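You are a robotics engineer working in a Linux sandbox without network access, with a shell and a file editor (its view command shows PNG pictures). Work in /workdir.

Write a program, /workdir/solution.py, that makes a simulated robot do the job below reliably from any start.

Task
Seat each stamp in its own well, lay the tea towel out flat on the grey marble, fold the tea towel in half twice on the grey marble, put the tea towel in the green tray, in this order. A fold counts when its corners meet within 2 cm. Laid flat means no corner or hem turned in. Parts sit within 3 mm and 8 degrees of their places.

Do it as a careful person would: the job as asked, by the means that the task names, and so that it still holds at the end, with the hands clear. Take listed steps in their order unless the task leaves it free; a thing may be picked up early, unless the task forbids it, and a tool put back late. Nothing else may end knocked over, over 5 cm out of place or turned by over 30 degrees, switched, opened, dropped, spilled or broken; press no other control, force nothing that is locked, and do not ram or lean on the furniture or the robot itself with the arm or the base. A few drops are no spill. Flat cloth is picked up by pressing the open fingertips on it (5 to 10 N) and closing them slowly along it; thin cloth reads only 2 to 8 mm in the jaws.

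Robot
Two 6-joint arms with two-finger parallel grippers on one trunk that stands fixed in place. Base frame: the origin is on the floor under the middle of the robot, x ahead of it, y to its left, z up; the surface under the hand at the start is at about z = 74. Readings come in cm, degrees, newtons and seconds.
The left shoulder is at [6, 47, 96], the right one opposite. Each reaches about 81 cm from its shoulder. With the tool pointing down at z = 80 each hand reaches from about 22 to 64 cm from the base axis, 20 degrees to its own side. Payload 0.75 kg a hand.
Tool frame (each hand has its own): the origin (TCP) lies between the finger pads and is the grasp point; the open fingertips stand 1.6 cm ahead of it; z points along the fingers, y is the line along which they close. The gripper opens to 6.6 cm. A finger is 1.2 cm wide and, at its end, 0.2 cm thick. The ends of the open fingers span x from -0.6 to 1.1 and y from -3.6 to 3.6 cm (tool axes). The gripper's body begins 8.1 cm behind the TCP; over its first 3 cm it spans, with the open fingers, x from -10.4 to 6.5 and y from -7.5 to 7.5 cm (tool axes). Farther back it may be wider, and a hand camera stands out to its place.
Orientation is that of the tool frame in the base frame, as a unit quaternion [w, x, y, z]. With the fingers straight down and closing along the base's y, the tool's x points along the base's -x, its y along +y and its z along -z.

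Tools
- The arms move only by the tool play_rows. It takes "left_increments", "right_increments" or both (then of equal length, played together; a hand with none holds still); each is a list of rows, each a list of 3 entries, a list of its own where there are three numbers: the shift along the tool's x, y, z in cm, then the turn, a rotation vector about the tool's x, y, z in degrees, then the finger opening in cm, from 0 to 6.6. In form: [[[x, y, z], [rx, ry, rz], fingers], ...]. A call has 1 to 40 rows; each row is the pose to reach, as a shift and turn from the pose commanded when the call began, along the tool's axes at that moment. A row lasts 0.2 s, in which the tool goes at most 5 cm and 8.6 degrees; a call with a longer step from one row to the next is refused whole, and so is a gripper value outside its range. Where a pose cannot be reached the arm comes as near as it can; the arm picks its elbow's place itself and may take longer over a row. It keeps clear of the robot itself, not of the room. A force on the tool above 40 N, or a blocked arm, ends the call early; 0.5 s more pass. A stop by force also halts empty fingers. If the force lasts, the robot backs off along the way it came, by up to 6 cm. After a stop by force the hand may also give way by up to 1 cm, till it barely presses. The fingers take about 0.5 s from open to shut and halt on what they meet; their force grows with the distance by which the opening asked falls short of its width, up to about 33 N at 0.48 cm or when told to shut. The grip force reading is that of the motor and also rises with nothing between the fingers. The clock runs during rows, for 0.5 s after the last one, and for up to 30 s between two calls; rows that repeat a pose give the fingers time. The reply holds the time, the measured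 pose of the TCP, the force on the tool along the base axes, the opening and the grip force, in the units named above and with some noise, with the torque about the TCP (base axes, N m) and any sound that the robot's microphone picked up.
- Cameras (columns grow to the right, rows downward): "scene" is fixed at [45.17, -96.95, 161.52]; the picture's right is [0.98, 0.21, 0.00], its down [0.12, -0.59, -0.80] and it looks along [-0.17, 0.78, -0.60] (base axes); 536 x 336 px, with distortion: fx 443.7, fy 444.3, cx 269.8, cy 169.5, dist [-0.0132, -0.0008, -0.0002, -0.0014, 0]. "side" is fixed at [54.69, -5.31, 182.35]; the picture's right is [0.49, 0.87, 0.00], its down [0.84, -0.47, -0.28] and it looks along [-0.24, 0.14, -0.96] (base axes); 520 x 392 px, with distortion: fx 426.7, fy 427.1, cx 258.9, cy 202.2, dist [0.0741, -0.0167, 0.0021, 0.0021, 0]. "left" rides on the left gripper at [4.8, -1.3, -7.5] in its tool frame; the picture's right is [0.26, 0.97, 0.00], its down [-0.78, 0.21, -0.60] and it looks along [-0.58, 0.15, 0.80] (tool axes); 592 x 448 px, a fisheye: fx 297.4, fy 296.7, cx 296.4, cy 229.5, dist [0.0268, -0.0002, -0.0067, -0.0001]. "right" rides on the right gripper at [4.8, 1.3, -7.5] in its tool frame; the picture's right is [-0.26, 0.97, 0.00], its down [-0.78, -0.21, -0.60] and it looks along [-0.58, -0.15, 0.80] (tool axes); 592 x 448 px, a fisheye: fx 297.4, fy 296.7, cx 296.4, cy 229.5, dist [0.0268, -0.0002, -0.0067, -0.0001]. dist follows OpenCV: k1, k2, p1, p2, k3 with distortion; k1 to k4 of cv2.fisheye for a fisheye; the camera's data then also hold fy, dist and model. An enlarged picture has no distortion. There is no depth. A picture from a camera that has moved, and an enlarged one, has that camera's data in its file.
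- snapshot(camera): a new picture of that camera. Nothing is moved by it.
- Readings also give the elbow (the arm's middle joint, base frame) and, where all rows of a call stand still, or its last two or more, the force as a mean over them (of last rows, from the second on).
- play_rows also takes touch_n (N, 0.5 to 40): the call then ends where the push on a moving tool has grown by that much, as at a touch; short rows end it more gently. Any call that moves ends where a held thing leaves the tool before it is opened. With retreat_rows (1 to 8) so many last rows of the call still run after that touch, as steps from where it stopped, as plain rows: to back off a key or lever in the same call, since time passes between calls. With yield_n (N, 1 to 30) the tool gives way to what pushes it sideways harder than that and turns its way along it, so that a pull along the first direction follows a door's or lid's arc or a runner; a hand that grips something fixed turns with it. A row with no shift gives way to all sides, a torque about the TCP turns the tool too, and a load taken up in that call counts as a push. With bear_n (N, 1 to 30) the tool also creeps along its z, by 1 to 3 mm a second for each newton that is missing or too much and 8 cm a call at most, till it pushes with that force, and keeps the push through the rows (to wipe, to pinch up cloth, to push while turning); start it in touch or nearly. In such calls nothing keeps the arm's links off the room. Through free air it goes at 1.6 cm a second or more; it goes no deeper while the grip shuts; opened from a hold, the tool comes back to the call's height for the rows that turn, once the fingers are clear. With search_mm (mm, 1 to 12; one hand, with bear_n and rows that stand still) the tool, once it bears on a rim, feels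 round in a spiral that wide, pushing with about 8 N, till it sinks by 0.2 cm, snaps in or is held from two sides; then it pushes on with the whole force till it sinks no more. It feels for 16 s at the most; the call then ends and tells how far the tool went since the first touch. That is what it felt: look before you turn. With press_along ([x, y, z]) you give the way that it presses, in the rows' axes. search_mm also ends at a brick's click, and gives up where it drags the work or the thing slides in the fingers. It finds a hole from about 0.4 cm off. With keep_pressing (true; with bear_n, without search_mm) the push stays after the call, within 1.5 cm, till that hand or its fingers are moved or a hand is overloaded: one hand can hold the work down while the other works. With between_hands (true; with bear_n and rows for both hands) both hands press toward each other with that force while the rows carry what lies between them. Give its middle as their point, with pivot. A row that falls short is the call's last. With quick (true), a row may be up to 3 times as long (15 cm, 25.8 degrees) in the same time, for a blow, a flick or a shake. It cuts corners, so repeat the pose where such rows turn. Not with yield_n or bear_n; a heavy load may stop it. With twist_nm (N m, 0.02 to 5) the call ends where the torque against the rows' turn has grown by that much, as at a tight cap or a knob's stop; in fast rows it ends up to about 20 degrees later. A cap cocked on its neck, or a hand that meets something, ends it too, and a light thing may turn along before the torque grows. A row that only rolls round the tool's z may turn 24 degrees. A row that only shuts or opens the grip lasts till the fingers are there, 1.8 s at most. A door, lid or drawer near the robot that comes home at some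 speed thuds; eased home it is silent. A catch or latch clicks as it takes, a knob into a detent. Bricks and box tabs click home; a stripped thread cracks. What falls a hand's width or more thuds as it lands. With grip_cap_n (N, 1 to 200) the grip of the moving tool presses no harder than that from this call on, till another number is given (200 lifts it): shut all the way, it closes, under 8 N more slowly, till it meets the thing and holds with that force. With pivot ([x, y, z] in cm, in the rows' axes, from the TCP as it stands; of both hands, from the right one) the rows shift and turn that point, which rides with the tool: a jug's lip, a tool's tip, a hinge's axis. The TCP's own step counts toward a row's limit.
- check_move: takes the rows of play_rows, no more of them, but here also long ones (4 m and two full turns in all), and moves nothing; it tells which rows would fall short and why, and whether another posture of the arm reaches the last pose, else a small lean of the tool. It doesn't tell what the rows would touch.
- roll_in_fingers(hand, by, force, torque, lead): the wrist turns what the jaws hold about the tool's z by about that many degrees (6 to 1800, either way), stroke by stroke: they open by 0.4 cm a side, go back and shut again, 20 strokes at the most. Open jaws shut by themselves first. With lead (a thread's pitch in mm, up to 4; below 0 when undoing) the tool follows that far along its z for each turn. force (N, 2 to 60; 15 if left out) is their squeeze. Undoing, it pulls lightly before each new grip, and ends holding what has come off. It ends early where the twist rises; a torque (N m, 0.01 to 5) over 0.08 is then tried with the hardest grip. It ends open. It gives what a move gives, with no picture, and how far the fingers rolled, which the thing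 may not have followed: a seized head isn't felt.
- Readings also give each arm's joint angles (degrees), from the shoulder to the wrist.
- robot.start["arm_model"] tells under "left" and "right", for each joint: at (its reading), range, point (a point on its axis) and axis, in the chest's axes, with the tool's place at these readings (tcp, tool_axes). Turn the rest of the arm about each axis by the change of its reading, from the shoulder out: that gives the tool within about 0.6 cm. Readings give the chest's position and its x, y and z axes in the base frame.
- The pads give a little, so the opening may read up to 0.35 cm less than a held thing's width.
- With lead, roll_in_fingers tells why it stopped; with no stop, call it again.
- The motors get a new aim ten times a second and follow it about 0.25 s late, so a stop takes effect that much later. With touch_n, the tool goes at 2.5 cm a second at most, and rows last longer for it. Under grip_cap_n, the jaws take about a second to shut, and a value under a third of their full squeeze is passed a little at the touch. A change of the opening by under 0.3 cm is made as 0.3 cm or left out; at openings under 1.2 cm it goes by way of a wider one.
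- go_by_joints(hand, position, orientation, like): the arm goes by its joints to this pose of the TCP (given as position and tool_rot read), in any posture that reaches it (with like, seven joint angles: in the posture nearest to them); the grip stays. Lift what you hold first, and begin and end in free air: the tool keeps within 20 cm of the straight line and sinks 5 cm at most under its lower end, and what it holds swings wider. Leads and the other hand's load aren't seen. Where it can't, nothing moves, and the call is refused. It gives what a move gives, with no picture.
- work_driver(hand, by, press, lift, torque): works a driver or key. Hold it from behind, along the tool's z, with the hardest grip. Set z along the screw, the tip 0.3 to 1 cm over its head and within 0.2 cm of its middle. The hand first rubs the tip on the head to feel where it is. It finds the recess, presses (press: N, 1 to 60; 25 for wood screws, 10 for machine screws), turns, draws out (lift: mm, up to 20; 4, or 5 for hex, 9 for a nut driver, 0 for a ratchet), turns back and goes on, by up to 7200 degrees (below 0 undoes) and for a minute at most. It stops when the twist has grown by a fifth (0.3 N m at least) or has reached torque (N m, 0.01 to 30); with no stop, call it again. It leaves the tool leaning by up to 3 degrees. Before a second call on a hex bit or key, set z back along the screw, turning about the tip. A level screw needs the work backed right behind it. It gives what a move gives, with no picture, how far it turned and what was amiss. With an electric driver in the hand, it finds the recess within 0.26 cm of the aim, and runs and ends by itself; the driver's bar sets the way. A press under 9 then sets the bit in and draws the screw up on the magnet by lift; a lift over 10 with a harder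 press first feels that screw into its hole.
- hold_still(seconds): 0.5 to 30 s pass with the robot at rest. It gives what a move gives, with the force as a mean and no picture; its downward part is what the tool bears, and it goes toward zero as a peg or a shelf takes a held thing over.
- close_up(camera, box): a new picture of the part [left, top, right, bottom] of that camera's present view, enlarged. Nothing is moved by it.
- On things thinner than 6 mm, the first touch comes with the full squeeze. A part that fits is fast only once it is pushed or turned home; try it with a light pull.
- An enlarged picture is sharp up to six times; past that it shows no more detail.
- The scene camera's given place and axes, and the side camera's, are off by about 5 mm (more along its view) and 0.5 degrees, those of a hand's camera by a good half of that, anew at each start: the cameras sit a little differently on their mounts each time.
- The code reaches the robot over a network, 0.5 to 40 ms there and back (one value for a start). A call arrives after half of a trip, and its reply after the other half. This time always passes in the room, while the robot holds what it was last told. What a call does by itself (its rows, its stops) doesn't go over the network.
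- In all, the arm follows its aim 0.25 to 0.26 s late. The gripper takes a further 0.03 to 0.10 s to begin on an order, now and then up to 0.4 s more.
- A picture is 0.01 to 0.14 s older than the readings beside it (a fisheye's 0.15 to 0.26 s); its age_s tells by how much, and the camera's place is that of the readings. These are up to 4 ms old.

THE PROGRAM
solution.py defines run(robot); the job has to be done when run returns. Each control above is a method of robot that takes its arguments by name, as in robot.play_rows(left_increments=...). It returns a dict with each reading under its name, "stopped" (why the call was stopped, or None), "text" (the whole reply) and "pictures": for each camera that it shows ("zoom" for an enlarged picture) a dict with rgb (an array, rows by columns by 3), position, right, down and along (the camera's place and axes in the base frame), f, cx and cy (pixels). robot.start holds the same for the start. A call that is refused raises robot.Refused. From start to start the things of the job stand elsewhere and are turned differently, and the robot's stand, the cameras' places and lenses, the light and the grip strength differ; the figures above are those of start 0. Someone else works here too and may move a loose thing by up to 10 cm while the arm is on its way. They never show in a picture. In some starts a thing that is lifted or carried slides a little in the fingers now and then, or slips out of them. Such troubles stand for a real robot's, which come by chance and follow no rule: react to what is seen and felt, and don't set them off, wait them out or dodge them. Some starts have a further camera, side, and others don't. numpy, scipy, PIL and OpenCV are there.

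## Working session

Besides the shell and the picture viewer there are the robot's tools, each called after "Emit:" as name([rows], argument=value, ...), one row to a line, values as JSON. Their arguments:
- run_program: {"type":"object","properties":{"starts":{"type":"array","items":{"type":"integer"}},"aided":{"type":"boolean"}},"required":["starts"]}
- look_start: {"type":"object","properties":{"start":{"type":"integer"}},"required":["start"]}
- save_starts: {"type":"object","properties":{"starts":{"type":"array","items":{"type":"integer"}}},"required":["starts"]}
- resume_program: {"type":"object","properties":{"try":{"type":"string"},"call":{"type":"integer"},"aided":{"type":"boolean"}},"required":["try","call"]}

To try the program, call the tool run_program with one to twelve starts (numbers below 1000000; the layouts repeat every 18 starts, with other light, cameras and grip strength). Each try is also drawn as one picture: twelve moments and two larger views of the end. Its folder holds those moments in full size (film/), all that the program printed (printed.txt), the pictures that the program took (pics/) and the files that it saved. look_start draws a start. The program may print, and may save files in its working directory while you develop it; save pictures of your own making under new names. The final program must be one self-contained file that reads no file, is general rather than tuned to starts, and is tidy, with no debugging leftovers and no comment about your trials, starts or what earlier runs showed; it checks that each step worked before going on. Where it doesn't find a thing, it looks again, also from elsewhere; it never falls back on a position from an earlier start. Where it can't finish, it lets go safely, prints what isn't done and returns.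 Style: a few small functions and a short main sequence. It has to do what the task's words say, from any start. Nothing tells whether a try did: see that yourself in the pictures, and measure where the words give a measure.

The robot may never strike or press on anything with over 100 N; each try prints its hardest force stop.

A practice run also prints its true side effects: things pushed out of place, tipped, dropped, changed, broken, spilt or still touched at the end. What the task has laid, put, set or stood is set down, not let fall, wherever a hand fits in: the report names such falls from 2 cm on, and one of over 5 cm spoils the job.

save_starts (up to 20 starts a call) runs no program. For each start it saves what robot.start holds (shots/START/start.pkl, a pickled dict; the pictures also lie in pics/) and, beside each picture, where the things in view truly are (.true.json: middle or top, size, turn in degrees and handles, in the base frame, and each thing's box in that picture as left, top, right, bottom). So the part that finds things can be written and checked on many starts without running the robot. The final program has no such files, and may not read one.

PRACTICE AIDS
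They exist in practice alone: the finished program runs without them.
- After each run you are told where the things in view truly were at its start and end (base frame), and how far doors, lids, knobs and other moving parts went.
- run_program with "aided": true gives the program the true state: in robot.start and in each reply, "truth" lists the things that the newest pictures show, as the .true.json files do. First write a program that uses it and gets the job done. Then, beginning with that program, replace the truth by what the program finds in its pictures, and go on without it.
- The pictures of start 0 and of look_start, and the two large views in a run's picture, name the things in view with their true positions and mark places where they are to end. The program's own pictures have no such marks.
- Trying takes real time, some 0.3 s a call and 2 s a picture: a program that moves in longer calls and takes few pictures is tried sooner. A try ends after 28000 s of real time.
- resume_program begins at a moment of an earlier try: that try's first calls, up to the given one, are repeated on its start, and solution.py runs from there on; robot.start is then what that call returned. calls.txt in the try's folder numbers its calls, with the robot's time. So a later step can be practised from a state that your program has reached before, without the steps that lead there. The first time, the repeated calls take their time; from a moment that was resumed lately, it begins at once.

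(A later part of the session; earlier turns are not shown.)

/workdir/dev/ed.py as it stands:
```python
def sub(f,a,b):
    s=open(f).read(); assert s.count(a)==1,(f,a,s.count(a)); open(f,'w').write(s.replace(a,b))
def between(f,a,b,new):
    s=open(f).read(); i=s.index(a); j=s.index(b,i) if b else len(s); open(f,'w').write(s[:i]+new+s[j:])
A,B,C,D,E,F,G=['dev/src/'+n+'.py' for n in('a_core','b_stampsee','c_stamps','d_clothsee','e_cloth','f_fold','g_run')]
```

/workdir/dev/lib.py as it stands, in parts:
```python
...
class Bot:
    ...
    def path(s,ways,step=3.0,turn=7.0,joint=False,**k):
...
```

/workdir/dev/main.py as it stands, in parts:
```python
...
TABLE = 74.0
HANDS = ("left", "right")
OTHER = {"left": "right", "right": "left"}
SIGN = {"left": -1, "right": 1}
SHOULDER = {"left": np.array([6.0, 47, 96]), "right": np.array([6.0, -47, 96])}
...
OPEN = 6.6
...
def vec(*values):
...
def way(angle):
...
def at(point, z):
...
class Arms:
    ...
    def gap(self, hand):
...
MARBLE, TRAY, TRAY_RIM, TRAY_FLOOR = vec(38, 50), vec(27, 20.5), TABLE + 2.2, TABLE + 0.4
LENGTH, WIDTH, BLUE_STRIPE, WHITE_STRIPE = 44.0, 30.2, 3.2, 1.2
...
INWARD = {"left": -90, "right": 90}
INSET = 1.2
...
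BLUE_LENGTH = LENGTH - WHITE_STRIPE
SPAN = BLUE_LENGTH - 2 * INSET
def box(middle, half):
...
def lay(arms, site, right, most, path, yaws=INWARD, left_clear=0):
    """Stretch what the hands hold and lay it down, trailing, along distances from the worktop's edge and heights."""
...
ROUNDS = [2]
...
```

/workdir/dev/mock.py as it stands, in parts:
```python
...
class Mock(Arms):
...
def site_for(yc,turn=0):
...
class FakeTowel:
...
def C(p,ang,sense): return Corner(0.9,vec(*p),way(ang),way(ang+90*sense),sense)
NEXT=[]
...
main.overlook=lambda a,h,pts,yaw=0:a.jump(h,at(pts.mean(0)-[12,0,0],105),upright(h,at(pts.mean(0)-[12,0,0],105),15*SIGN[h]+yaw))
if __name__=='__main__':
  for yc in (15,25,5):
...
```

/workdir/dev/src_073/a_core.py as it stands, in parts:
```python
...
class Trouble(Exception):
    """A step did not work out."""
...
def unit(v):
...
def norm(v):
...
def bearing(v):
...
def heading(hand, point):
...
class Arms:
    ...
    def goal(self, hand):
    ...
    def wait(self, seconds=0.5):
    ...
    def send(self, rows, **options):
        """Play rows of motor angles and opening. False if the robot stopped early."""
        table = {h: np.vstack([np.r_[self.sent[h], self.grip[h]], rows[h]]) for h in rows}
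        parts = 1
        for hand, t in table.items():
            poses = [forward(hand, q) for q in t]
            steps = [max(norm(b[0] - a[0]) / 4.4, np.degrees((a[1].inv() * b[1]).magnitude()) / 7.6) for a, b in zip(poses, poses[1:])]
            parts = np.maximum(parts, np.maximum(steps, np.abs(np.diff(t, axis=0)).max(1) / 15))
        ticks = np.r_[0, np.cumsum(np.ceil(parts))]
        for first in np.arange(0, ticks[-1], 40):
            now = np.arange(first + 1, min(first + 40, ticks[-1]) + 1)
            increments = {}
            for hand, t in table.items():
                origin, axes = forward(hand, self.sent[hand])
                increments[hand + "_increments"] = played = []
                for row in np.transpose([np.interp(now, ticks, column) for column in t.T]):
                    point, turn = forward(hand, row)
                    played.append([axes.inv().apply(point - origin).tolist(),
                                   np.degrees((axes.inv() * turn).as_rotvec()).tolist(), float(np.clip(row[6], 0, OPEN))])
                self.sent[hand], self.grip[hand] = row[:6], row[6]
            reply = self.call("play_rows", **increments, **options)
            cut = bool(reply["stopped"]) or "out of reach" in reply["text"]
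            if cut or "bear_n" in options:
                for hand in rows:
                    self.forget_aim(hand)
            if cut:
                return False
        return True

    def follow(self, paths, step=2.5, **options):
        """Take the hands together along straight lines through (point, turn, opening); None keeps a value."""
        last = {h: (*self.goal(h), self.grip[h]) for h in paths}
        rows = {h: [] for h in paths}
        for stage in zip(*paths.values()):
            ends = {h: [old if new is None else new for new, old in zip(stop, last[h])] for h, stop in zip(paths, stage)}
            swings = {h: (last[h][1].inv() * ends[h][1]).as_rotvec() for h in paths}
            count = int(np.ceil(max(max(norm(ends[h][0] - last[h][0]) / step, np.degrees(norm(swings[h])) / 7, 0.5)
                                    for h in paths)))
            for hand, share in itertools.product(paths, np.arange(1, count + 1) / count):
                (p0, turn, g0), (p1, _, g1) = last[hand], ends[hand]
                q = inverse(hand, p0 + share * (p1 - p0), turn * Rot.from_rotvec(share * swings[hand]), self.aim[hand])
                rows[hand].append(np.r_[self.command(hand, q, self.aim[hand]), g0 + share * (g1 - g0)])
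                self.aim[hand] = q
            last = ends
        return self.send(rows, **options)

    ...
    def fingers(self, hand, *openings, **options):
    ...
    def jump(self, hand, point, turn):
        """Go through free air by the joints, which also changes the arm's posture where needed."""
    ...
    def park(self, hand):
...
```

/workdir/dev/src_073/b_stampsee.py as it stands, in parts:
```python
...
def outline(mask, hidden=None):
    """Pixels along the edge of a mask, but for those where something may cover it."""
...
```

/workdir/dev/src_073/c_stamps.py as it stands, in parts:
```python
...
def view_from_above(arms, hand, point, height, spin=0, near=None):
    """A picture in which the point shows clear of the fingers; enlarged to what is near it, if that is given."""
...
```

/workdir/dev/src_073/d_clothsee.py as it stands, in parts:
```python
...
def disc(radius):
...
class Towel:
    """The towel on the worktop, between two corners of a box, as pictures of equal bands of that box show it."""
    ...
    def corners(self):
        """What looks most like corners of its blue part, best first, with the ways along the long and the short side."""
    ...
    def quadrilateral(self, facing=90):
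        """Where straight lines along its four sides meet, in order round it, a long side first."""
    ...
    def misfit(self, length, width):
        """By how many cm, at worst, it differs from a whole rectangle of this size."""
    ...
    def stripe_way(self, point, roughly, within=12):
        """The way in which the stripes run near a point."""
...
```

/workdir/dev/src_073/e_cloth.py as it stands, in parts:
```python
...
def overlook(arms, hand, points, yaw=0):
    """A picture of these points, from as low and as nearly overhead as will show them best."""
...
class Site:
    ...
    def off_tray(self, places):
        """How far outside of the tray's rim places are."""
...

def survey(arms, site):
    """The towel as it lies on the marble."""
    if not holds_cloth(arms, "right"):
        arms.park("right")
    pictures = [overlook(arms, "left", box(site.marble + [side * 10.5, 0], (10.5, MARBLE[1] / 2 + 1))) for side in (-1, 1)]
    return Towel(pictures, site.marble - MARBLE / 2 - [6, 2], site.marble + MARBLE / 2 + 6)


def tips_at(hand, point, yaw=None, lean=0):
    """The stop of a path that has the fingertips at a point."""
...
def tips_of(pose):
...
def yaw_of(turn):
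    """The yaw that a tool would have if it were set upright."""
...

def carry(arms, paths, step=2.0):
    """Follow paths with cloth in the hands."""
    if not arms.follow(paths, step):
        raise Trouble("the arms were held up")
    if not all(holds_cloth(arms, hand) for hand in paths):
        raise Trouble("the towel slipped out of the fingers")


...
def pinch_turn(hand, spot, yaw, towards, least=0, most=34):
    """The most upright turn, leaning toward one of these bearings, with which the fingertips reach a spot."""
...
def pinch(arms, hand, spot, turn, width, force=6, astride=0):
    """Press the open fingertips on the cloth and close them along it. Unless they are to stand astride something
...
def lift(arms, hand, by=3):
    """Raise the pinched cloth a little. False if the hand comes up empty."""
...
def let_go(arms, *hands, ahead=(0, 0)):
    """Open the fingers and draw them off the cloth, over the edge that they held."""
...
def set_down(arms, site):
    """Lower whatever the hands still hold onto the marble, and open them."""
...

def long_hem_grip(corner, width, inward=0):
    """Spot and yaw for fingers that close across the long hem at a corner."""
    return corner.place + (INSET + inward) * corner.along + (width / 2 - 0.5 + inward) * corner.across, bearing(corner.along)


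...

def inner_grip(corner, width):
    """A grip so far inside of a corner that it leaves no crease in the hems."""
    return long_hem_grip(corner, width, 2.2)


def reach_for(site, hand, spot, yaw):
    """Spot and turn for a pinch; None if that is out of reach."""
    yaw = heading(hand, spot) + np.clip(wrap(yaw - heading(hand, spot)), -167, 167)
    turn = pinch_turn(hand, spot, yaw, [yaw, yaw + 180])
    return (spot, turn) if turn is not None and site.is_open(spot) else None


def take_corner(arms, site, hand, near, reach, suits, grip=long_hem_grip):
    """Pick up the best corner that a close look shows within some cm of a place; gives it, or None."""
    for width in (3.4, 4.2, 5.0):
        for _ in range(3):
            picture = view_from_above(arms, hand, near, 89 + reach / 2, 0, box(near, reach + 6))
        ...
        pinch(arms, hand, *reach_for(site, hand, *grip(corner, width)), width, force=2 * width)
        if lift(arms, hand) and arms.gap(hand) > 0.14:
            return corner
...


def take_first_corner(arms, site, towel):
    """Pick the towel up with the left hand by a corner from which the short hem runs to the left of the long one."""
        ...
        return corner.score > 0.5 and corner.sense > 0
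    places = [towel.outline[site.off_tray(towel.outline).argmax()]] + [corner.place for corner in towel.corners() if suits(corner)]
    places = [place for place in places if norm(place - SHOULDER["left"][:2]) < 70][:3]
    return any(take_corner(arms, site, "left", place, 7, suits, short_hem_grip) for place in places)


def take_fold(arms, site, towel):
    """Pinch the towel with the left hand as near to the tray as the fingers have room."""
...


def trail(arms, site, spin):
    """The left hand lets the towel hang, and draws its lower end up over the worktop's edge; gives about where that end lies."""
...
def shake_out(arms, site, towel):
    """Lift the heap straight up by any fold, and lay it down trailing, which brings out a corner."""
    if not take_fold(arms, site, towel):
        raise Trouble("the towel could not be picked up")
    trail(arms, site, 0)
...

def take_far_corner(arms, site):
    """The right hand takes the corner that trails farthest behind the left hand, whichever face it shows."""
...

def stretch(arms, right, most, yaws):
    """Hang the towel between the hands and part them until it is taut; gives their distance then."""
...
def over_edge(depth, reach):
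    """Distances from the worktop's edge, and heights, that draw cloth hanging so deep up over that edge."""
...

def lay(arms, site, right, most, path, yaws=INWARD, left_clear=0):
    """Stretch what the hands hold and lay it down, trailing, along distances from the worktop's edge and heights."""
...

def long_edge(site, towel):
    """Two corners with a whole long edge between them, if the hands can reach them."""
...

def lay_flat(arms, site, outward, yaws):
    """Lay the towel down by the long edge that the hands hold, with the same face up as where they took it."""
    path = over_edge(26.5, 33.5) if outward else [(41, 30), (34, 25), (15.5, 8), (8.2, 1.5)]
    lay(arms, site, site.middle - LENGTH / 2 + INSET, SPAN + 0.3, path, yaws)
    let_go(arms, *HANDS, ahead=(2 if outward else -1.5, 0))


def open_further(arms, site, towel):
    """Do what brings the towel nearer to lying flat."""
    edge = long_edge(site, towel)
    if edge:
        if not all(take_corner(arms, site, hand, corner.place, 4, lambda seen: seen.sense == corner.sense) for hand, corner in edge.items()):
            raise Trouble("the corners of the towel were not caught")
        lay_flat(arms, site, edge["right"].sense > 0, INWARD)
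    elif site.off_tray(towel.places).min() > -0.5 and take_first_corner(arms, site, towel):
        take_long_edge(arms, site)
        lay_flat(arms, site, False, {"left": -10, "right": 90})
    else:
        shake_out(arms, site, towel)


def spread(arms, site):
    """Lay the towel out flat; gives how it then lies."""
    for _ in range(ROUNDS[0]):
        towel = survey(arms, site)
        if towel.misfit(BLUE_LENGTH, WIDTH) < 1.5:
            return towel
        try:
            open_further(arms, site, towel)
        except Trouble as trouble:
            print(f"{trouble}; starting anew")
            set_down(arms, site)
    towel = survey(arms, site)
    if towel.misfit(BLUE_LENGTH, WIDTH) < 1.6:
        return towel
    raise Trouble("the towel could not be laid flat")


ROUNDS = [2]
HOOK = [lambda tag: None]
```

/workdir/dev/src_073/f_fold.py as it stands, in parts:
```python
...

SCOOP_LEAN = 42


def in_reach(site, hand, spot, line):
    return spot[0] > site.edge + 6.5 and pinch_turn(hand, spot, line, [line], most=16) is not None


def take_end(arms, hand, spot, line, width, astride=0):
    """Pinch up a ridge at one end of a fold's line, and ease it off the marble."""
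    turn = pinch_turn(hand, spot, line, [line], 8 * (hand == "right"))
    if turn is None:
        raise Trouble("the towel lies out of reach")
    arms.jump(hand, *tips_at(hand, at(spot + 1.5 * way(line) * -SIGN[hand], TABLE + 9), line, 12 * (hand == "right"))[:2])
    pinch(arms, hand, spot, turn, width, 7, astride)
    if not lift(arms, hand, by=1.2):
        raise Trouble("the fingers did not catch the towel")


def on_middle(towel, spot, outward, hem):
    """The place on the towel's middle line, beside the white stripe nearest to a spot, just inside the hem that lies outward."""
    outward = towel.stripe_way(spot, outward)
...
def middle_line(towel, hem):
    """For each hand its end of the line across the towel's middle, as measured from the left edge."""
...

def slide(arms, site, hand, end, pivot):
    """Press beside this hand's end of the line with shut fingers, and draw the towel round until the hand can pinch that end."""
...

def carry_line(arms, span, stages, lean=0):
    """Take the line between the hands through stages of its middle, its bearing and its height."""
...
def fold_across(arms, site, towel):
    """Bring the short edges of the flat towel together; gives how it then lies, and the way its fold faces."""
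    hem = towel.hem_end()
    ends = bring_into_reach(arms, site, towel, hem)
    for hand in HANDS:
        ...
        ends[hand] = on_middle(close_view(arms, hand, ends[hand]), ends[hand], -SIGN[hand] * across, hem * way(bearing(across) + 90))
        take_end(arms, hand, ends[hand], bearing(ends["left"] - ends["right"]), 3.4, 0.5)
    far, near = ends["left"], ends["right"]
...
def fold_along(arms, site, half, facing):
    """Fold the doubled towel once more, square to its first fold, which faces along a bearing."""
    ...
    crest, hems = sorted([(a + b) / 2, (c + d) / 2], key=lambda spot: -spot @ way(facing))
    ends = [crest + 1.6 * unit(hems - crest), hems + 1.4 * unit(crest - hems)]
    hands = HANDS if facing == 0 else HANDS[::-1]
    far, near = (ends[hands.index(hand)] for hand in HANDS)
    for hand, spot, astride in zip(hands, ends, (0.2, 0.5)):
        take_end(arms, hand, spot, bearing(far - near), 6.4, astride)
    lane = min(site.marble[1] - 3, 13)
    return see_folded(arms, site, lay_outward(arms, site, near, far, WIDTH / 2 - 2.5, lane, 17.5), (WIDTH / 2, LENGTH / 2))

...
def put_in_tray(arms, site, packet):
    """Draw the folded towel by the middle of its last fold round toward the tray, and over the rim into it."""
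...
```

```bash
cd /workdir; for s in 4 11 16; do echo == $s; sed -n '/CHECKPOINT flat/,$p' runs/073_start$s/log.txt | cut -c1-330; done; grep -n "lift\|pinch\|slip" runs/073_start2/log.txt | cut -c1-200 | head
```

```text
== 4
CHECKPOINT flat call 133 time 208.3
     middle line {'left': array([55.48, 12.92]), 'right': array([29.46, 13.97])}
[220s/928] slide right [29.46 13.97] [[23.1,29.6,74.1],[28.5,-10.4,74.1],[59.8,-9.3,74.6],[53.8,34.1,74.1]] 0.95 top 76.7
[229s/941] survey sides [42.93 31.01 40.01 31.03] misfit 2.15 12.25 hem 1 [[23.1,29.6,74.1],[28.5,-10.4,74.1],[59.8,-9.3,74.6],[53.8,34.1,74.1]] 0.95 top 76.7
     middle line {'left': array([55.58, 12.35]), 'right': array([29.7 ,  8.58])}
[252s/996] pinch left spot [55.9 12.3] miss [-0.  -0.1  0.3] lean 11 w 3.4 gap 0.23 nearest c3 20.2
[253s/1002] lift left True [0.23] [[24.5,29.8,74.1],[28.9,-10.4,74.1],[60.3,-7.8,74.6],[55.3,32.4,74.1]] 0.91 top 76.6
[272s/1101] pinch right spot [29.6  8.6] miss [-0.2  0.   0.2] lean 12 w 3.4 gap 0.23 nearest c1 19.0
[273s/1108] lift right True [0.23] [[24.5,29.0,74.1],[28.9,-10.4,74.1],[60.3,-7.9,74.6],[55.3,32.2,74.1]] 0.91 top 77.2
[295s/1314] let_go left right [[26.5,-9.5,74.6],[26.7,-9.2,74.4],[26.0,22.6,74.1],[26.2,21.4,74.3]] 0.49 top 75.6
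[301s/1327] see_folded sides [30.91 20.75 31.37 20.41] misfit 1.24 [[26.5,-9.5,74.6],[26.7,-9.2,74.4],[26.0,22.6,74.1],[26.2,21.4,74.3]] 0.49 top 75.6 MAX 32.1 01/23 0.4 1.2 03/12 30.9 31.8
CHECKPOINT half call 182 time 302.3
[324s/1461] pinch left spot [46.5  6.7] miss [-0.2 -0.1  0.2] lean 1 w 6.4 gap 0.49 nearest c3 23.4
[325s/1478] lift left True [0.29] [[28.5,-9.1,74.5],[28.6,-8.7,74.4],[28.3,22.3,74.1],[28.3,21.1,74.3]] 0.46 top 77.8
[339s/1563] pinch right spot [29.   6.3] miss [-0.1  0.1  0.3] lean 8 w 6.4 gap 0.38 nearest c3 11.8
[340s/1569] lift right True [0.38] [[26.7,-6.5,74.4],[27.0,-6.0,74.3],[26.6,19.4,74.1],[26.5,17.8,74.2]] 0.41 top 78.2
[355s/1682] let_go left right [[26.2,1.4,74.3],[25.7,2.1,74.2],[25.1,1.5,74.4],[26.7,1.3,74.7]] 0.27 top 76.0
[361s/1692] see_folded sides [20.59 16.18 20.53 16.01] misfit 1.13 [[26.2,1.4,74.3],[25.7,2.1,74.2],[25.1,1.5,74.4],[26.7,1.3,74.7]] 0.27 top 76.0 MAX 1.6 01/23 0.9 1.6 03/12 0.6 0.9
CHECKPOINT packet call 211 time 362.2
[367s/1700] find_tray (array([39.92, 49.08]), 0.0) None None
[374.6s/1723s] shut left at [40.99 11.86 76.23] off [ 0.04 -0.13  0.32] F[-16.1, 8.7, 7.5] gap 0.38 q[ 31  59  62  36  83 -41]
    shut [[26.6,1.3,74.3],[26.0,2.0,74.2],[25.6,1.5,74.3],[27.3,1.3,74.6]] 76.6 MAX 1.7 01/23 0.9 1.7 03/12 0.8 0.6
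[376s/1729] lift left True [0.32] [[27.0,1.3,74.3],[26.5,2.0,74.2],[26.1,1.4,74.3],[27.7,1.3,74.6]] 0.25 top 78.0
    end [[51.0,42.8,74.7],[50.4,42.5,74.7],[51.1,42.6,74.8],[51.2,44.2,75.0]] 76.7 MAX 1.9 01/23 0.7 1.6 03/12 1.4 0.7
   tray  None
== 11
CHECKPOINT flat call 130 time 203.6
     middle line {'left': array([54.82, 13.17]), 'right': array([28.57, 13.58])}
[218s/797] slide right [28.57 13.58] [[22.9,29.7,74.1],[27.8,-10.2,74.1],[59.4,-9.4,74.1],[53.4,34.3,74.1]] 0.95 top 76.4
[228s/814] survey sides [43.24 30.79 39.7  31.4 ] misfit 2.38 12.54 hem 1 [[22.9,29.7,74.1],[27.8,-10.2,74.1],[59.4,-9.4,74.1],[53.4,34.3,74.1]] 0.95 top 76.4
     middle line {'left': array([54.9, 12.6]), 'right': array([28.89,  8.73])}
[246s/858] pinch left spot [55.2 12.6] miss [-0.  -0.1  0.4] lean 9 w 3.4 gap 0.27 nearest c3 20.1
[247s/862] lift left True [0.24] [[24.2,29.7,74.1],[28.5,-10.3,74.1],[60.0,-8.1,74.1],[55.0,32.6,74.1]] 0.92 top 76.3
[266s/920] pinch right spot [28.9  8.7] miss [-0.2  0.1  0.4] lean 13 w 3.4 gap 0.27 nearest c1 19.3
[267s/923] lift right True [0.27] [[24.0,28.8,74.1],[28.5,-10.4,74.1],[60.0,-8.1,74.1],[54.7,32.5,74.1]] 0.91 top 77.0
[284s/1028] let_go left right [[26.8,-9.7,74.2],[26.8,-9.3,74.1],[25.7,22.4,74.1],[25.7,21.2,74.3]] 0.5 top 75.4
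[291s/1040] see_folded sides [31.07 20.83 31.32 20.82] misfit 1.06 [[26.8,-9.7,74.2],[26.8,-9.3,74.1],[25.7,22.4,74.1],[25.7,21.2,74.3]] 0.5 top 75.4 MAX 32.1 01/23 0.4 1.2 03/12 30.9 31.7
CHECKPOINT half call 180 time 291.7
[308s/1165] pinch left spot [46.3  7.2] miss [-0.  -0.2  0.3] lean 1 w 6.4 gap 0.54 nearest c3 23.3
[309s/1184] lift left True [0.3] [[29.0,-9.4,74.2],[28.9,-9.1,74.1],[27.7,22.4,74.1],[27.6,21.1,74.3]] 0.46 top 77.3
[321s/1294] pinch right spot [28.5  6.4] miss [-0.2  0.1  0.4] lean 8 w 6.4 gap 0.38 nearest c3 12.7
[322s/1304] lift right True [0.38] [[27.2,-6.8,74.2],[27.3,-6.5,74.1],[26.7,20.4,74.1],[26.7,19.1,74.3]] 0.42 top 77.9
[337s/1444] let_go left right [[25.9,1.5,74.2],[25.8,1.8,74.3],[23.4,2.1,74.1],[25.0,2.1,74.5]] 0.27 top 76.1
[344s/1456] see_folded sides [20.49 16.9  20.86 16.05] misfit 1.39 [[25.9,1.5,74.2],[25.8,1.8,74.3],[23.4,2.1,74.1],[25.0,2.1,74.5]] 0.27 top 76.1 MAX 2.6 01/23 0.3 1.6 03/12 1.1 2.4
CHECKPOINT packet call 209 time 344.6
[349s/1466] find_tray (array([40.11, 48.84]), 1.6365771293640137) None None
[356.9s/1485s] shut left at [40.19 11.79 76.31] off [ 0.08 -0.21  0.4 ] F[-14.4, 7.1, 8.0] gap 0.3 q[ 32  58  62  35  85 -43]
    shut [[25.5,1.5,74.3],[25.4,1.8,74.4],[23.2,2.2,74.1],[24.9,2.3,74.6]] 76.6 MAX 2.4 01/23 0.3 1.8 03/12 1.0 2.3
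[358s/1491] lift left True [0.27] [[25.6,1.5,74.3],[25.5,1.8,74.4],[23.4,2.2,74.1],[25.1,2.3,74.6]] 0.26 top 77.7
    end [[51.3,41.6,74.5],[51.1,41.6,74.7],[50.7,40.3,74.5],[50.6,41.9,75.0]] 76.8 MAX 1.7 01/23 0.3 1.7 03/12 0.9 1.4
   tray  None
== 16
CHECKPOINT flat call 131 time 206.5
     middle line {'left': array([54.8 , 12.96]), 'right': array([28.79, 13.81])}
[218s/764] slide right [28.79 13.81] [[23.2,29.7,74.1],[28.3,-10.4,74.2],[59.7,-9.7,74.3],[53.7,33.9,74.1]] 0.94 top 76.5
[228s/781] survey sides [43.16 30.59 39.32 31.09] misfit 2.67 12.3 hem 1 [[23.2,29.7,74.1],[28.3,-10.4,74.2],[59.7,-9.7,74.3],[53.7,33.9,74.1]] 0.94 top 76.5
     middle line {'left': array([54.89, 12.26]), 'right': array([29.21,  8.67])}
[250s/841] pinch left spot [55.2 12. ] miss [ 0.  -0.3  0.3] lean 9 w 3.4 gap 0.26 nearest c3 20.3
[251s/846] lift left True [0.26] [[24.7,29.9,74.1],[28.7,-10.4,74.2],[60.3,-8.2,74.3],[55.4,32.1,74.1]] 0.91 top 76.5
[270s/907] pinch right spot [29.1  8.5] miss [-0.   0.2  0.2] lean 11 w 3.4 gap 0.26 nearest c1 19.2
[271s/911] lift right True [0.26] [[24.2,28.9,74.1],[28.7,-10.4,74.2],[60.3,-8.2,74.3],[55.1,32.1,74.1]] 0.9 top 77.0
[289s/1011] let_go left right [[24.6,-8.5,74.1],[27.5,-9.7,74.9],[25.9,21.8,74.1],[26.2,22.2,74.2]] 0.5 top 76.2
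[295s/1022] see_folded sides [30.89 20.58 32.41 20.78] misfit 1.7 [[24.6,-8.5,74.1],[27.5,-9.7,74.9],[25.9,21.8,74.1],[26.2,22.2,74.2]] 0.5 top 76.2 MAX 31.9 01/23 3.2 0.5 03/12 30.7 31.6
CHECKPOINT half call 180 time 296.5
[309s/1097] pinch left spot [45.3  7.2] miss [-0.  -0.2  0.3] lean 1 w 6.4 gap 0.38 nearest c3 21.9
[310s/1109] lift left True [0.38] [[27.0,-8.7,74.1],[29.7,-9.4,74.9],[28.8,21.6,74.1],[29.2,21.9,74.2]] 0.45 top 76.8
[322s/1228] pinch right spot [27.7  6.3] miss [-0.2 -0.   0.2] lean 8 w 6.4 gap 0.38 nearest c0 11.7
[323s/1237] lift right True [0.38] [[24.8,-5.2,74.1],[27.5,-6.6,75.1],[27.3,18.9,74.1],[27.4,19.0,74.2]] 0.4 top 77.8
[338s/1390] let_go left right [[29.6,-0.8,74.5],[27.0,1.8,74.2],[27.1,3.4,74.7],[26.5,3.5,74.8]] 0.27 top 76.3
[345s/1401] see_folded sides [19.73 16.56 24.   14.29] misfit 1.99 [[29.6,-0.8,74.5],[27.0,1.8,74.2],[27.1,3.4,74.7],[26.5,3.5,74.8]] 0.27 top 76.3 MAX 5.3 01/23 3.7 0.6 03/12 5.3 1.7
CHECKPOINT packet call 209 time 345.6
[350s/1409] find_tray (array([40.55, 46.85]), -3.0940475463867188) None None
[357.8s/1441s] shut left at [41.18 13.01 76.26] off [ 0.17 -0.16  0.35] F[-16.4, 8.1, 7.0] gap 0.35 q[ 31  59  62  35  86 -43]
    shut [[30.1,-0.7,74.5],[27.5,1.9,74.2],[28.0,3.7,74.7],[27.5,3.8,74.8]] 76.9 MAX 5.2 01/23 3.7 0.5 03/12 5.2 1.9
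[359s/1449] lift left True [0.32] [[30.5,-0.7,74.5],[27.8,1.9,74.2],[28.2,3.7,74.6],[27.7,3.8,74.8]] 0.27 top 78.2
    end [[53.9,41.9,76.0],[51.3,39.6,74.7],[49.7,40.4,75.2],[49.5,39.9,75.4]] 77.8 MAX 4.9 01/23 3.7 0.6 03/12 4.9 1.9
   tray  {'centre': [41.1, 46.8, 75.1], 'yaw': -93.0, 'tilt': 0, 'foot_top_z': [74.0, 76.2]}
6:[88s/201] pinch left spot [33.5 40.1] miss [-0.1 -0.1  0.1] lean 1 w 3.4 gap 0.3 nearest c2 1.0
7:[89s/209] lift left True [0.26] [[39.0,15.1,74.1],[43.9,29.3,74.1],[32.0,40.0,74.1],[32.6,31.9,77.1]] 0.2 top 79.6
16:[195s/773] pinch right spot [40.1  8. ] miss [0.  0.6 0.5] lean 31 w 3.4 gap 0.3 nearest c0 7.7
17:[197s/782] lift right True [0.18] [[33.2,4.9,75.0],[53.8,28.2,74.2],[49.3,23.3,100.5],[44.8,23.5,74.1]] 0.23 top 105.5
26:[271s/1087] pinch left spot [53.7  2.2] miss [ 0.2 -0.5  0.4] lean 22 w 3.4 gap 0.3 nearest c0 2.1
27:[272s/1094] lift left True [0.15] [[54.0,-0.5,76.0],[27.9,33.1,74.7],[41.3,35.1,76.0],[36.1,17.3,75.1]] 0.36 top 78.4
29:[282s] trail raised the towel slipped out of the fingers
30:the towel slipped out of the fingers; starting anew
```

```bash
cd /workdir; ls runs/073_start0/dbg | head -20; head -12 runs/073_start0/log.txt | cut -c1-260; python3 - <<'E'
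import cv2,numpy as np
a=cv2.imread('runs/073_start0/dbg/001_survey.jpg'); b=cv2.imread('start0/pics/000_side.png'); c=cv2.imread('start0/pics/000_left.png')
a=cv2.resize(a,None,fx=2,fy=2)
H=max(a.shape[0],b.shape[0]+c.shape[0]); M=np.zeros((H,a.shape[1]+592,3),np.uint8); M[:a.shape[0],:a.shape[1]]=a; M[:b.shape[0],a.shape[1]:a.shape[1]+b.shape[1]]=b; M[b.shape[0]:b.shape[0]+c.shape[0],a.shape[1]:]=c
cv2.imwrite('/tmp/a.png',M)
E
```

```text
001.pkl
001_survey.jpg
002.pkl
002_survey.jpg
003.pkl
003_take_corner.jpg
004.pkl
004_take_corner.jpg
005.pkl
005_take_corner.jpg
006.pkl
006_take_corner.jpg
007.pkl
007_take_corner.jpg
008.pkl
008_take_corner.jpg
009.pkl
009_take_long_edge.jpg
010.pkl
010_survey.jpg
VARIANT 8 11:19:02
[56s/105] find_tray (array([39.41, 46.57]), -6.340187072753906) None None
site [40.83 15.67] [39.41 46.57] 12.832512171920747
[65s/121] survey sides [18.65 20.97 20.53 16.37] misfit 18.58 18.58 hem -1 [[40.7,9.8,74.1],[46.1,22.7,74.1],[33.3,34.6,74.1],[37.0,27.4,76.8]] 0.24 top 79.0
[78s/165] pinch left spot [36.8 33.5] miss [-0.   0.3  1.4] lean 0 w 5.5 gap 0.17 nearest c2 4.7
[80s/172] lift left True [0.17] [[40.7,9.8,74.1],[46.1,22.7,74.1],[32.3,34.0,74.1],[37.0,27.4,76.6]] 0.23 top 78.9
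[95s/288] trail 0 [[31.4,11.3,74.1],[60.3,19.6,81.3],[51.8,22.7,97.7],[42.1,15.2,74.1]] 0.2 top 105.4
[106s/358] let_go left [[31.5,11.5,74.1],[51.7,9.2,75.7],[49.8,18.9,76.2],[42.1,15.7,74.1]] 0.24 top 80.0
[114s/381] survey sides [20.09 14.31 25.38 14.47] misfit 17.47 17.47 hem -1 [[31.5,11.5,74.1],[51.7,9.2,75.7],[49.8,18.9,76.2],[42.1,15.7,74.1]] 0.24 top 80.0
[136s/475] pinch left spot [32.5  9.4] miss [ 0.1 -0.   0.1] lean 1 w 3.4 gap 0.32 nearest c0 1.4
[137s/481] lift left True [0.26] [[31.9,9.4,77.8],[51.7,9.2,75.7],[49.7,18.9,76.2],[42.1,15.7,74.1]] 0.23 top 80.0
[137s/481] take_corner left (np.float64(0.58), 1, -84)
```

View /tmp/a.png

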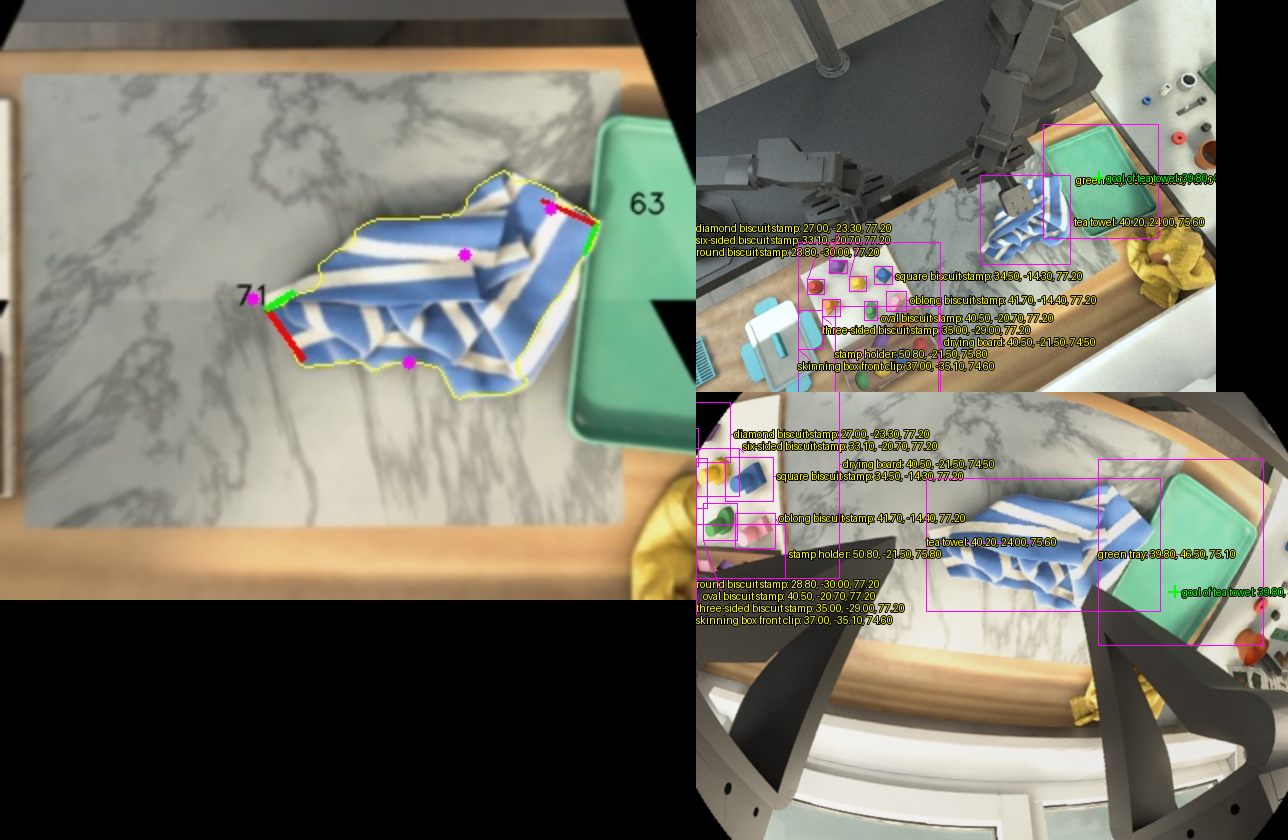

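```bash
cd /workdir; cat > /tmp/e1.py <<'E'
import sys; sys.path.insert(0,'dev')
from ed import *
# quick rows
sub(A,'''        parts = 1
        for hand, t in table.items():''','''        parts, pace = 1, 3 if options.get("quick") else 1
        for hand, t in table.items():''')
sub(A,'''np.maximum(steps, np.abs(np.diff(t, axis=0)).max(1) / 15))''','''np.maximum(steps, np.abs(np.diff(t, axis=0)).max(1) / 15) / pace)''')
sub(A,'''np.degrees(norm(swings[h])) / 7, 0.5)''','''np.degrees(norm(swings[h])) / max(7, 1.6 * step), 0.5)''')
sub(E,'''def carry(arms, paths, step=2.0):
    """Follow paths with cloth in the hands."""
    if not arms.follow(paths, step):''','''def carry(arms, paths, step=2.0, **options):
    """Follow paths with cloth in the hands."""
    if not arms.follow(paths, step, **options):''')
sub(E,"site.marble - MARBLE / 2 - [6, 2], site","site.marble - MARBLE / 2 - [6, 0.5], site")
between(E,'def inner_grip','def reach_for','')
sub(E,'''def long_hem_grip(corner, width, inward=0):
    """Spot and yaw for fingers that close across the long hem at a corner."""
    return corner.place + (INSET + inward) * corner.along + (width / 2 - 0.5 + inward) * corner.across, bearing(corner.along)''','''def long_hem_grip(corner, width):
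    """Spot and yaw for fingers that close across the long hem at a corner."""
    return corner.place + INSET * corner.along + (width / 2 - 0.5) * corner.across, bearing(corner.along)''')
sub(E,"arms.gap(hand) > 0.14:","arms.gap(hand) > 0.16:")
sub(E,'''    places = [towel.outline[site.off_tray(towel.outline).argmax()]] + [corner.place for corner in towel.corners() if suits(corner)]
    places = [place for place in places if norm(place - SHOULDER["left"][:2]) < 70][:3]
''','''    leads = [(0.7, towel.outline[site.off_tray(towel.outline).argmax()])] + [corner[:2] for corner in towel.corners() if suits(corner)]
    places = [place for _, place in sorted(leads, key=lambda lead: -lead[0]) if norm(place - SHOULDER["left"][:2]) < 70][:3]
''')
between(E,'def take_fold','def trail','''def take_fold(arms, site, towel, hand, nearness):
    """Pinch the heaped towel as near to something as the hand can."""
    inner = towel.points[cv2.erode(np.uint8(towel.shape), disc(2)) > 0][::7, :2]
    for spot in inner[np.argsort(nearness(inner))][:300]:
        grip = site.off_tray(spot) > 3 and reach_for(site, hand, spot, heading(hand, spot))
        if grip:
            arms.jump(hand, *tips_at(hand, at(spot, TABLE + 14))[:2])
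            pinch(arms, hand, *grip, 5.5, force=10, astride=1.4)
            return lift(arms, hand)
    return False


def pull_off_tray(arms, site, towel):
    """Hold the tray down while the right hand draws the towel off its rim. False if that hand cannot get hold of it."""
    arms.park("left")
    if not take_fold(arms, site, towel, "right", lambda places: norm(places - SHOULDER["right"][:2])):
        return False
    floor = at(site.tray - 3 * way(site.tray_turn + 90), TRAY_FLOOR)
    arms.fingers("left", 0)
    arms.jump("left", *tips_at("left", floor + [0, 0, 10])[:2])
    arms.follow({"left": [tips_at("left", floor + [0, 0, z]) for z in (2, 0.2)]}, step=1.2)
    arms.fingers("left", *[0] * 6, bear_n=12, keep_pressing=True)
    carry(arms, {"right": [tips_at("right", vec(site.edge + x, site.low + y, TABLE + 5)) for x, y in ((11, 5), (8, -14))]})
    arms.shift("left", vec(0, 0, 12))
    arms.park("left")
    carry(arms, {"right": [tips_at("right", vec(site.edge + x, site.low + y, TABLE + z)) for x, y, z in ((10, -4, 14), (18, 14, 12), (22, 9, 2))]})
    let_go(arms, "right")
    return True


''')
sub(E,'def trail(arms, site, spin):','def trail(arms, site, spin=-42):')
sub(E,'''    if not take_fold(arms, site, towel):
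        raise Trouble("the towel could not be picked up")''','''    if not take_fold(arms, site, towel, "left", site.off_tray):
        raise Trouble("the towel could not be picked up")''')
between(E,'def take_far_corner','def stretch','''def take_tip(arms, site, near):
    """The right hand pinches the towel a little inside of the tip that trails farthest behind the left hand."""
    for width in (3.4, 4.4, 5.4):
        picture = view_from_above(arms, "right", near, 95, 0, box(near, 19))
        towel = Towel([picture], np.maximum(near - 21, [0, site.low - 0.5]), near + 21)
        near = towel.outline[norm(towel.outline - arms.goal("left")[0][:2]).argmax()]
        inward = unit(towel.places[norm(towel.places - near) < 8].mean(0) - near)
        grips = (reach_for(site, "right", spot, heading("right", spot)) for spot in near + np.outer((4.6, 6, 7.5), inward))
        grip = next(filter(None, grips), None)
        if grip:
            pinch(arms, "right", *grip, width, force=2 * width, astride=0.3)
            if lift(arms, "right"):
                return
            arms.fingers("right", OPEN)
    raise Trouble("the trailing tip of the towel was not caught")


''')
between(E,'def lay(arms','def long_edge','''def carry_edge(arms, site, right, span, path, yaws, **options):
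    """Take what is stretched between the hands along distances from the worktop's edge and heights."""
    def stop(hand, x, z):
        place = vec(site.edge + x, right + span * (hand == "left"))
        return tips_at(hand, at(place, TABLE + max(z, 3.6 * (site.off_tray(place) < 2))), yaws[hand])
    carry(arms, {hand: [stop(hand, x, z) for x, z in path] for hand in HANDS}, **options)


def take_long_edge(arms, site):
    """Lay the towel down double along a diagonal; the left hand keeps its corner, and the right takes the tip of the upper flap.
    False, with both hands empty, if that tip is not the other end of the long edge."""
    def suits(corner):
        chord = kept - corner.place
        return corner.sense < 0 and 36 < norm(chord) < 46 and corner.along @ unit(chord) > 0.8
    take_tip(arms, site, trail(arms, site))
    right, yaws = site.low + 3, {"left": -60, "right": 90}
    span = stretch(arms, vec(site.edge + 8, right, TABLE + 33), 45.5, yaws) - 0.6
    carry_edge(arms, site, right, span, over_edge(23.5, 33.5), yaws)
    let_go(arms, "right")
    kept = tips_of(arms.goal("left"))[:2]
    near = kept + 42 * way(-122)
    towel = Towel([overlook(arms, "right", box(near + [9, 6], 16), 30)], np.maximum(near - 12, [0, site.low - 0.5]), near + 28)
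    tip = next(filter(suits, towel.corners()), None)
    on_top = tip and abs(towel.stripe_way(kept - [6, 24], tip.across, 5) @ tip.across) > 0.8
    if on_top and take_corner(arms, site, "right", tip.place, 5, suits):
        return True
    let_go(arms, "left")
    return False


''')
between(E,'def lay_flat','def spread','''def lay_flat(arms, site, outward, yaws):
    """Lay the towel down by the long edge that the hands hold, with the same face up as where they took it.
    Toward the robot that takes a brisk pull, so that the lower hem trails when it lands."""
    right = site.middle - LENGTH / 2 + INSET
    span = stretch(arms, vec(site.edge + (8 if outward else 30), right, TABLE + 33), SPAN + 0.3, yaws) - 0.6
    if outward:
        carry_edge(arms, site, right, span, over_edge(26.5, 35), yaws)
    else:
        carry_edge(arms, site, right, span, [(41, 32.5)], yaws, step=1.2)
        arms.wait(1.5)
        carry_edge(arms, site, right, span, PULL[0], yaws, step=14, quick=True)
        carry_edge(arms, site, right, span, [(7.5, 1.5)], yaws)
    let_go(arms, *HANDS, ahead=(2 if outward else -1.5, 0))


def open_further(arms, site, towel):
    """Do what brings the towel nearer to lying flat."""
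    edge = long_edge(site, towel)
    if edge:
        if not all(take_corner(arms, site, hand, corner.place, 4, lambda seen: seen.sense == corner.sense) for hand, corner in edge.items()):
            raise Trouble("the corners of the towel were not caught")
        lay_flat(arms, site, edge["right"].sense > 0, INWARD)
    elif not take_first_corner(arms, site, towel):
        shake_out(arms, site, towel)
    elif take_long_edge(arms, site):
        lay_flat(arms, site, False, {"left": -10, "right": 90})


''')
sub(E,'''    for _ in range(ROUNDS[0]):
        towel = survey(arms, site)
        if towel.misfit(BLUE_LENGTH, WIDTH) < 1.5:
            return towel
        try:
            open_further(arms, site, towel)
        except Trouble as trouble:
            print(f"{trouble}; starting anew")
            set_down(arms, site)
    towel = survey(arms, site)
    if towel.misfit(BLUE_LENGTH, WIDTH) < 1.6:
        return towel
    raise Trouble("the towel could not be laid flat")
''','''    for attempt in range(ROUNDS[0] + 1):
        towel = survey(arms, site)
        if towel.misfit(BLUE_LENGTH, WIDTH) < 1.5:
            return towel
        if attempt == ROUNDS[0]:
            raise Trouble("the towel could not be laid flat")
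        try:
            if attempt > 0 or site.off_tray(towel.places).min() > -0.5 or not pull_off_tray(arms, site, towel):
                open_further(arms, site, towel)
        except Trouble as trouble:
            print(f"{trouble}; starting anew")
            set_down(arms, site)
''')
sub(E,"ROUNDS = [2]","ROUNDS = [2]\nPULL = [[(31, 28.5), (21, 19), (13, 8)]]\nFORCE = [7]")

# fold 1
between(F,'SCOOP_LEAN = 42','def on_middle','''SCOOP_LEAN = 42
SLANT = 13


def in_reach(site, hand, spot, yaw):
    return spot[0] > site.edge + 6.5 and pinch_turn(hand, spot, yaw, [yaw], most=22) is not None


def take_end(arms, hand, spot, yaw, width, astride, force=7):
    """Pinch up a ridge at one end of a fold's line, and ease it off the marble."""
    turn = pinch_turn(hand, spot, yaw, [yaw], 8 * (hand == "right"))
    if turn is None:
        raise Trouble("the towel lies out of reach")
    arms.jump(hand, *tips_at(hand, at(spot + 1.5 * way(yaw) * -SIGN[hand], TABLE + 9), yaw, 12 * (hand == "right"))[:2])
    pinch(arms, hand, spot, turn, width, force, astride)
    if not lift(arms, hand, by=1.2):
        raise Trouble("the fingers did not catch the towel")


''')
between(F,'def slide','def carry_line','''def shortfall(site, hand, end, yaw):
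    """The least shift of its end of the middle line that lets a hand pinch it."""
    shifts = [vec(max(site.edge + 7.5 - end[0], 0), -SIGN[hand] * by) for by in np.arange(0, 16, 0.5)]
    return next((shift for shift in shifts if in_reach(site, hand, end + shift + [0, 0.5 * SIGN[hand]], yaw)), shifts[-1])


def slide(arms, site, hand, end, shift):
    """Press on the towel beside an end of its middle line with shut fingers, and draw it a little way along."""
    start = at(np.maximum(end - [0, 7 * SIGN[hand]], [site.edge + 7, site.low + 2]), TABLE - 0.2)
    stop = start + at(shift, 0)
    arms.fingers(hand, 0)
    arms.jump(hand, *tips_at(hand, start + [0, 0, 10])[:2])
    arms.follow({hand: [tips_at(hand, point) for point in (start + [0, 0, 2], start, stop, stop + [0, 0, 3])]}, step=1.2)
    arms.follow({hand: [(*tips_at(hand, stop + [0, 0, 12])[:2], OPEN)]})


def tug(arms, site, corner, shift):
    """Draw the towel along by its near right corner, which may then lie on the board."""
    if not take_corner(arms, site, "right", corner, 4, lambda seen: seen.sense < 0):
        raise Trouble("the corner of the towel was not caught")
    place, yaw = tips_of(arms.goal("right"))[:2] + shift, yaw_of(arms.goal("right")[1])
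    carry(arms, {"right": [tips_at("right", at(place, TABLE + z), yaw) for z in (3.5, 2.2)]}, step=1.2)
    let_go(arms, "right", ahead=(-1.5, 0))


def bring_into_reach(arms, site, towel, hem):
    """Shift the flat towel as little as will let each hand reach its end of the middle line; gives these ends and the hands' yaw."""
    for _ in range(5):
        a, b, c, d = towel.quadrilateral()
        ends, yaw = middle_line(towel, hem), bearing(a - b + d - c) - 90 + SLANT
        hand = next((hand for hand in HANDS[::-1] if not in_reach(site, hand, ends[hand], yaw)), None)
        if hand is None:
            return ends, yaw
        shift = shortfall(site, hand, ends[hand], yaw)
        arms.park(OTHER[hand])
        if shift[1] < -4.5:
            tug(arms, site, c, shift)
        else:
            slide(arms, site, hand, ends[hand], shift)
        towel = survey(arms, site, 11)
    raise Trouble("the towel could not be brought into reach")


''')
sub(F,'''    ends = bring_into_reach(arms, site, towel, hem)''','''    ends, yaw = bring_into_reach(arms, site, towel, hem)''')
sub(F,'''ends[hand], bearing(ends["left"] - ends["right"]), 3.4, 0.5)''','''ends[hand], yaw, 3.4, 0.5)''')
sub(F,'''    ends = [crest + 1.6 * unit(hems - crest), hems + 1.4 * unit(crest - hems)]
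    hands = HANDS if facing == 0 else HANDS[::-1]
    far, near = (ends[hands.index(hand)] for hand in HANDS)
    for hand, spot, astride in zip(hands, ends, (0.2, 0.5)):
        take_end(arms, hand, spot, bearing(far - near), 6.4, astride)''','''    hands = HANDS if facing == 0 else HANDS[::-1]
    upper = 0.25 * way(facing + 90) * -SIGN[hands[0]]
    ends = [crest + 1.6 * unit(hems - crest) + upper, hems + 1.4 * unit(crest - hems) + upper]
    far, near = (ends[hands.index(hand)] for hand in HANDS)
    for hand, spot, astride in zip(hands, ends, (0.2, 0.5)):
        take_end(arms, hand, spot, bearing(far - near), 6.4, astride, FORCE[0])''')
sub(E,'''def survey(arms, site):
    """The towel as it lies on the marble."""''','''def survey(arms, site, beyond=0.5):
    """The towel as it lies on the marble, and up to some cm beyond that on the board."""''')
sub(E,'''box(site.marble + [side * 10.5, 0], (10.5, MARBLE[1] / 2 + 1)))''','''box(site.marble + [side * 10.5, -beyond / 2], (10.5, (MARBLE[1] + beyond) / 2 + 1)))''')
sub(E,"- [6, 0.5], site","- [6, beyond], site")
E
python3 /tmp/e1.py && python3 dev/build.py; grep -n "in_reach" dev/src/f_fold.py
```

```text
7:def in_reach(site, hand, spot, yaw):
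47:    return next((shift for shift in shifts if in_reach(site, hand, end + shift + [0, 0.5 * SIGN[hand]], yaw)), shifts[-1])
74:        hand = next((hand for hand in HANDS[::-1] if not in_reach(site, hand, ends[hand], yaw)), None)
134:    if in_reach(site, "right", vec(site.edge + 7, lane + 1), 0):
```

```bash
cd /workdir; sed -i 's/upper = 0.25 \* way/upper = 0.35 * way/' dev/src/f_fold.py; python3 dev/build.py; python3 - <<'E'
import sys; sys.path.insert(0,'dev')
from ed import *
between('dev/mock.py',"if __name__=='__main__':",None,'''def take_tip(a,s,near):
    view_from_above(a,'right',near,95); p=vec(32,near[1]+1); pinch(a,'right',*reach_for(s,'right',p,heading('right',p)),3.4,7,0.3); lift(a,'right')
main.take_tip=take_tip
def take_fold(a,s,t,h,n):
    p=vec(38,s.marble[1]+18) if h=='left' else vec(41,11); g=reach_for(s,h,p,heading(h,p))
    a.jump(h,*tips_at(h,at(p,88))[:2]); pinch(a,h,*g,5.5,10,1.4); return lift(a,h)
main.take_fold=take_fold
if __name__=='__main__':
  for yc in (15,25,5):
    print('yc',yc); a=Mock(); s=site_for(yc); low=s.low; lane=np.clip(low+3,-8,-2)
    A=C((40.5,yc-9-3*(yc==5)),35,1); B=C((31,low+13),58,-1)
    main.Towel=lambda *k:FakeTowel(vec(40,yc),(20,36),cs=[B])
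    NEXT[:]=[A,B]; a=Mock()
    try: open_further(a,s,FakeTowel(vec(40,yc+1),(4,30),cs=[A])); print('  left over',len(NEXT))
    except Trouble as e: print('TROUBLE',e)
    for near in (1,0):
        x=27 if near else 56; E=[C((x,low+44),-90,1 if near else -1),C((x,low+1.5),90,-1 if near else 1)]
        print('  edge',near); NEXT[:]=E[::-1]; a=Mock()
        try: open_further(a,s,FakeTowel(vec(40,yc+1),(4,30),cs=E))
        except (Trouble,Exception) as e: print('TROUBLE',repr(e))
    print('  shake'); a=Mock(); shake_out(a,s,None)
    if yc==15: print('  tray'); a=Mock(); pull_off_tray(a,s,None)
    print('  folds'); a=Mock(); a.park('right')
    main.close_view=lambda a,h,p:(view_from_above(a,h,p,88),FakeTowel(p,(4.4,4.4)))[1]
    main.on_middle=lambda t,p,o,h:p
    ENDS={'right':vec(28.5,s.middle+0.4),'left':vec(54.7,s.middle)}
    main.middle_line=lambda t,h:dict(ENDS)
    SL=globals().setdefault('SL',main.slide); TG=globals().setdefault('TG',main.tug)
    def sl(a,site,hand,end,shift): SL(a,site,hand,end,shift); ENDS[hand]=end+shift; print('   slide',hand,shift)
    def tg(a,site,c,shift): NEXT[:]=[C(c,90,-1)]; TG(a,site,c,shift); ENDS['right']=ENDS['right']+shift; print('   tug',c,shift)
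    main.slide=sl; main.tug=tg; FT=FakeTowel(vec(41.8,s.middle),(31,42.8)); main.survey=lambda *k:FT
    main.see_folded=lambda a,s,near,size:(a.park('right'),FakeTowel(near,size))[1]
    main.find_tray=lambda a,n:(n,0); main.Towel=lambda *k:None
    try:
        half,facing=fold_across(a,s,FT); print('   half',half.mid,facing); pk=fold_along(a,s,half,facing); put_in_tray(a,s,pk); print('  ok',pk.mid)
    except Trouble as e: print('TROUBLE',e)
''')
E
python3 dev/mock.py
```

```text
yc 15
  left over 0
  edge 1
  edge 0
  shake
  tray
  folds
   slide right [ 0. -3.]
   half [37.1  6.3] 0
   NEAR ['send', 'carry_line'] 19.0
   NEAR ['send', 'carry_line'] 18.3
  ok [32.2 12. ]
yc 25
   KEEPOUT ['send', 'let_go'] left 0.8 [26.2 42.6 78.4]
   KEEPOUT ['send', 'let_go'] left 0.8 [26.2 42.6 78.4]
  left over 0
  edge 1
   KEEPOUT ['send', 'let_go'] left 1.0 [26.  42.3 78.4]
   KEEPOUT ['send', 'let_go'] left 1.0 [26.  42.3 78.4]
  edge 0
   NOGRIP right [56. 44.] False [31. 13.]
  shake
  folds
   tug [26.3  1.9] [  0. -13.]
   half [41.5 12.5] -90
  ok [32.2 13. ]
yc 5
   FLIP ['send', 'carry_edge'] left [28.4 32.9 45.1  0.  99.9 18.4] [34.7 16.3 90.2 -0.  73.5 24.7] [ 51.2  22.6 104.2]
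  left over 0
  edge 1
   FLIP ['send', 'carry_edge'] left [ 28.7  32.6  45.8  -0.   99.6 -61.3] [ 35.2  16.1  90.4   0.   73.5 -54.8] [ 50.9  22.4 104.2]
  edge 0
  shake
  folds
   slide left [0.  4.5]
   half [37.1  3. ] 0
   NEAR ['send', 'carry_line'] 17.7
   NEAR ['send', 'carry_line'] 17.4
  ok [32.2  2. ]
```

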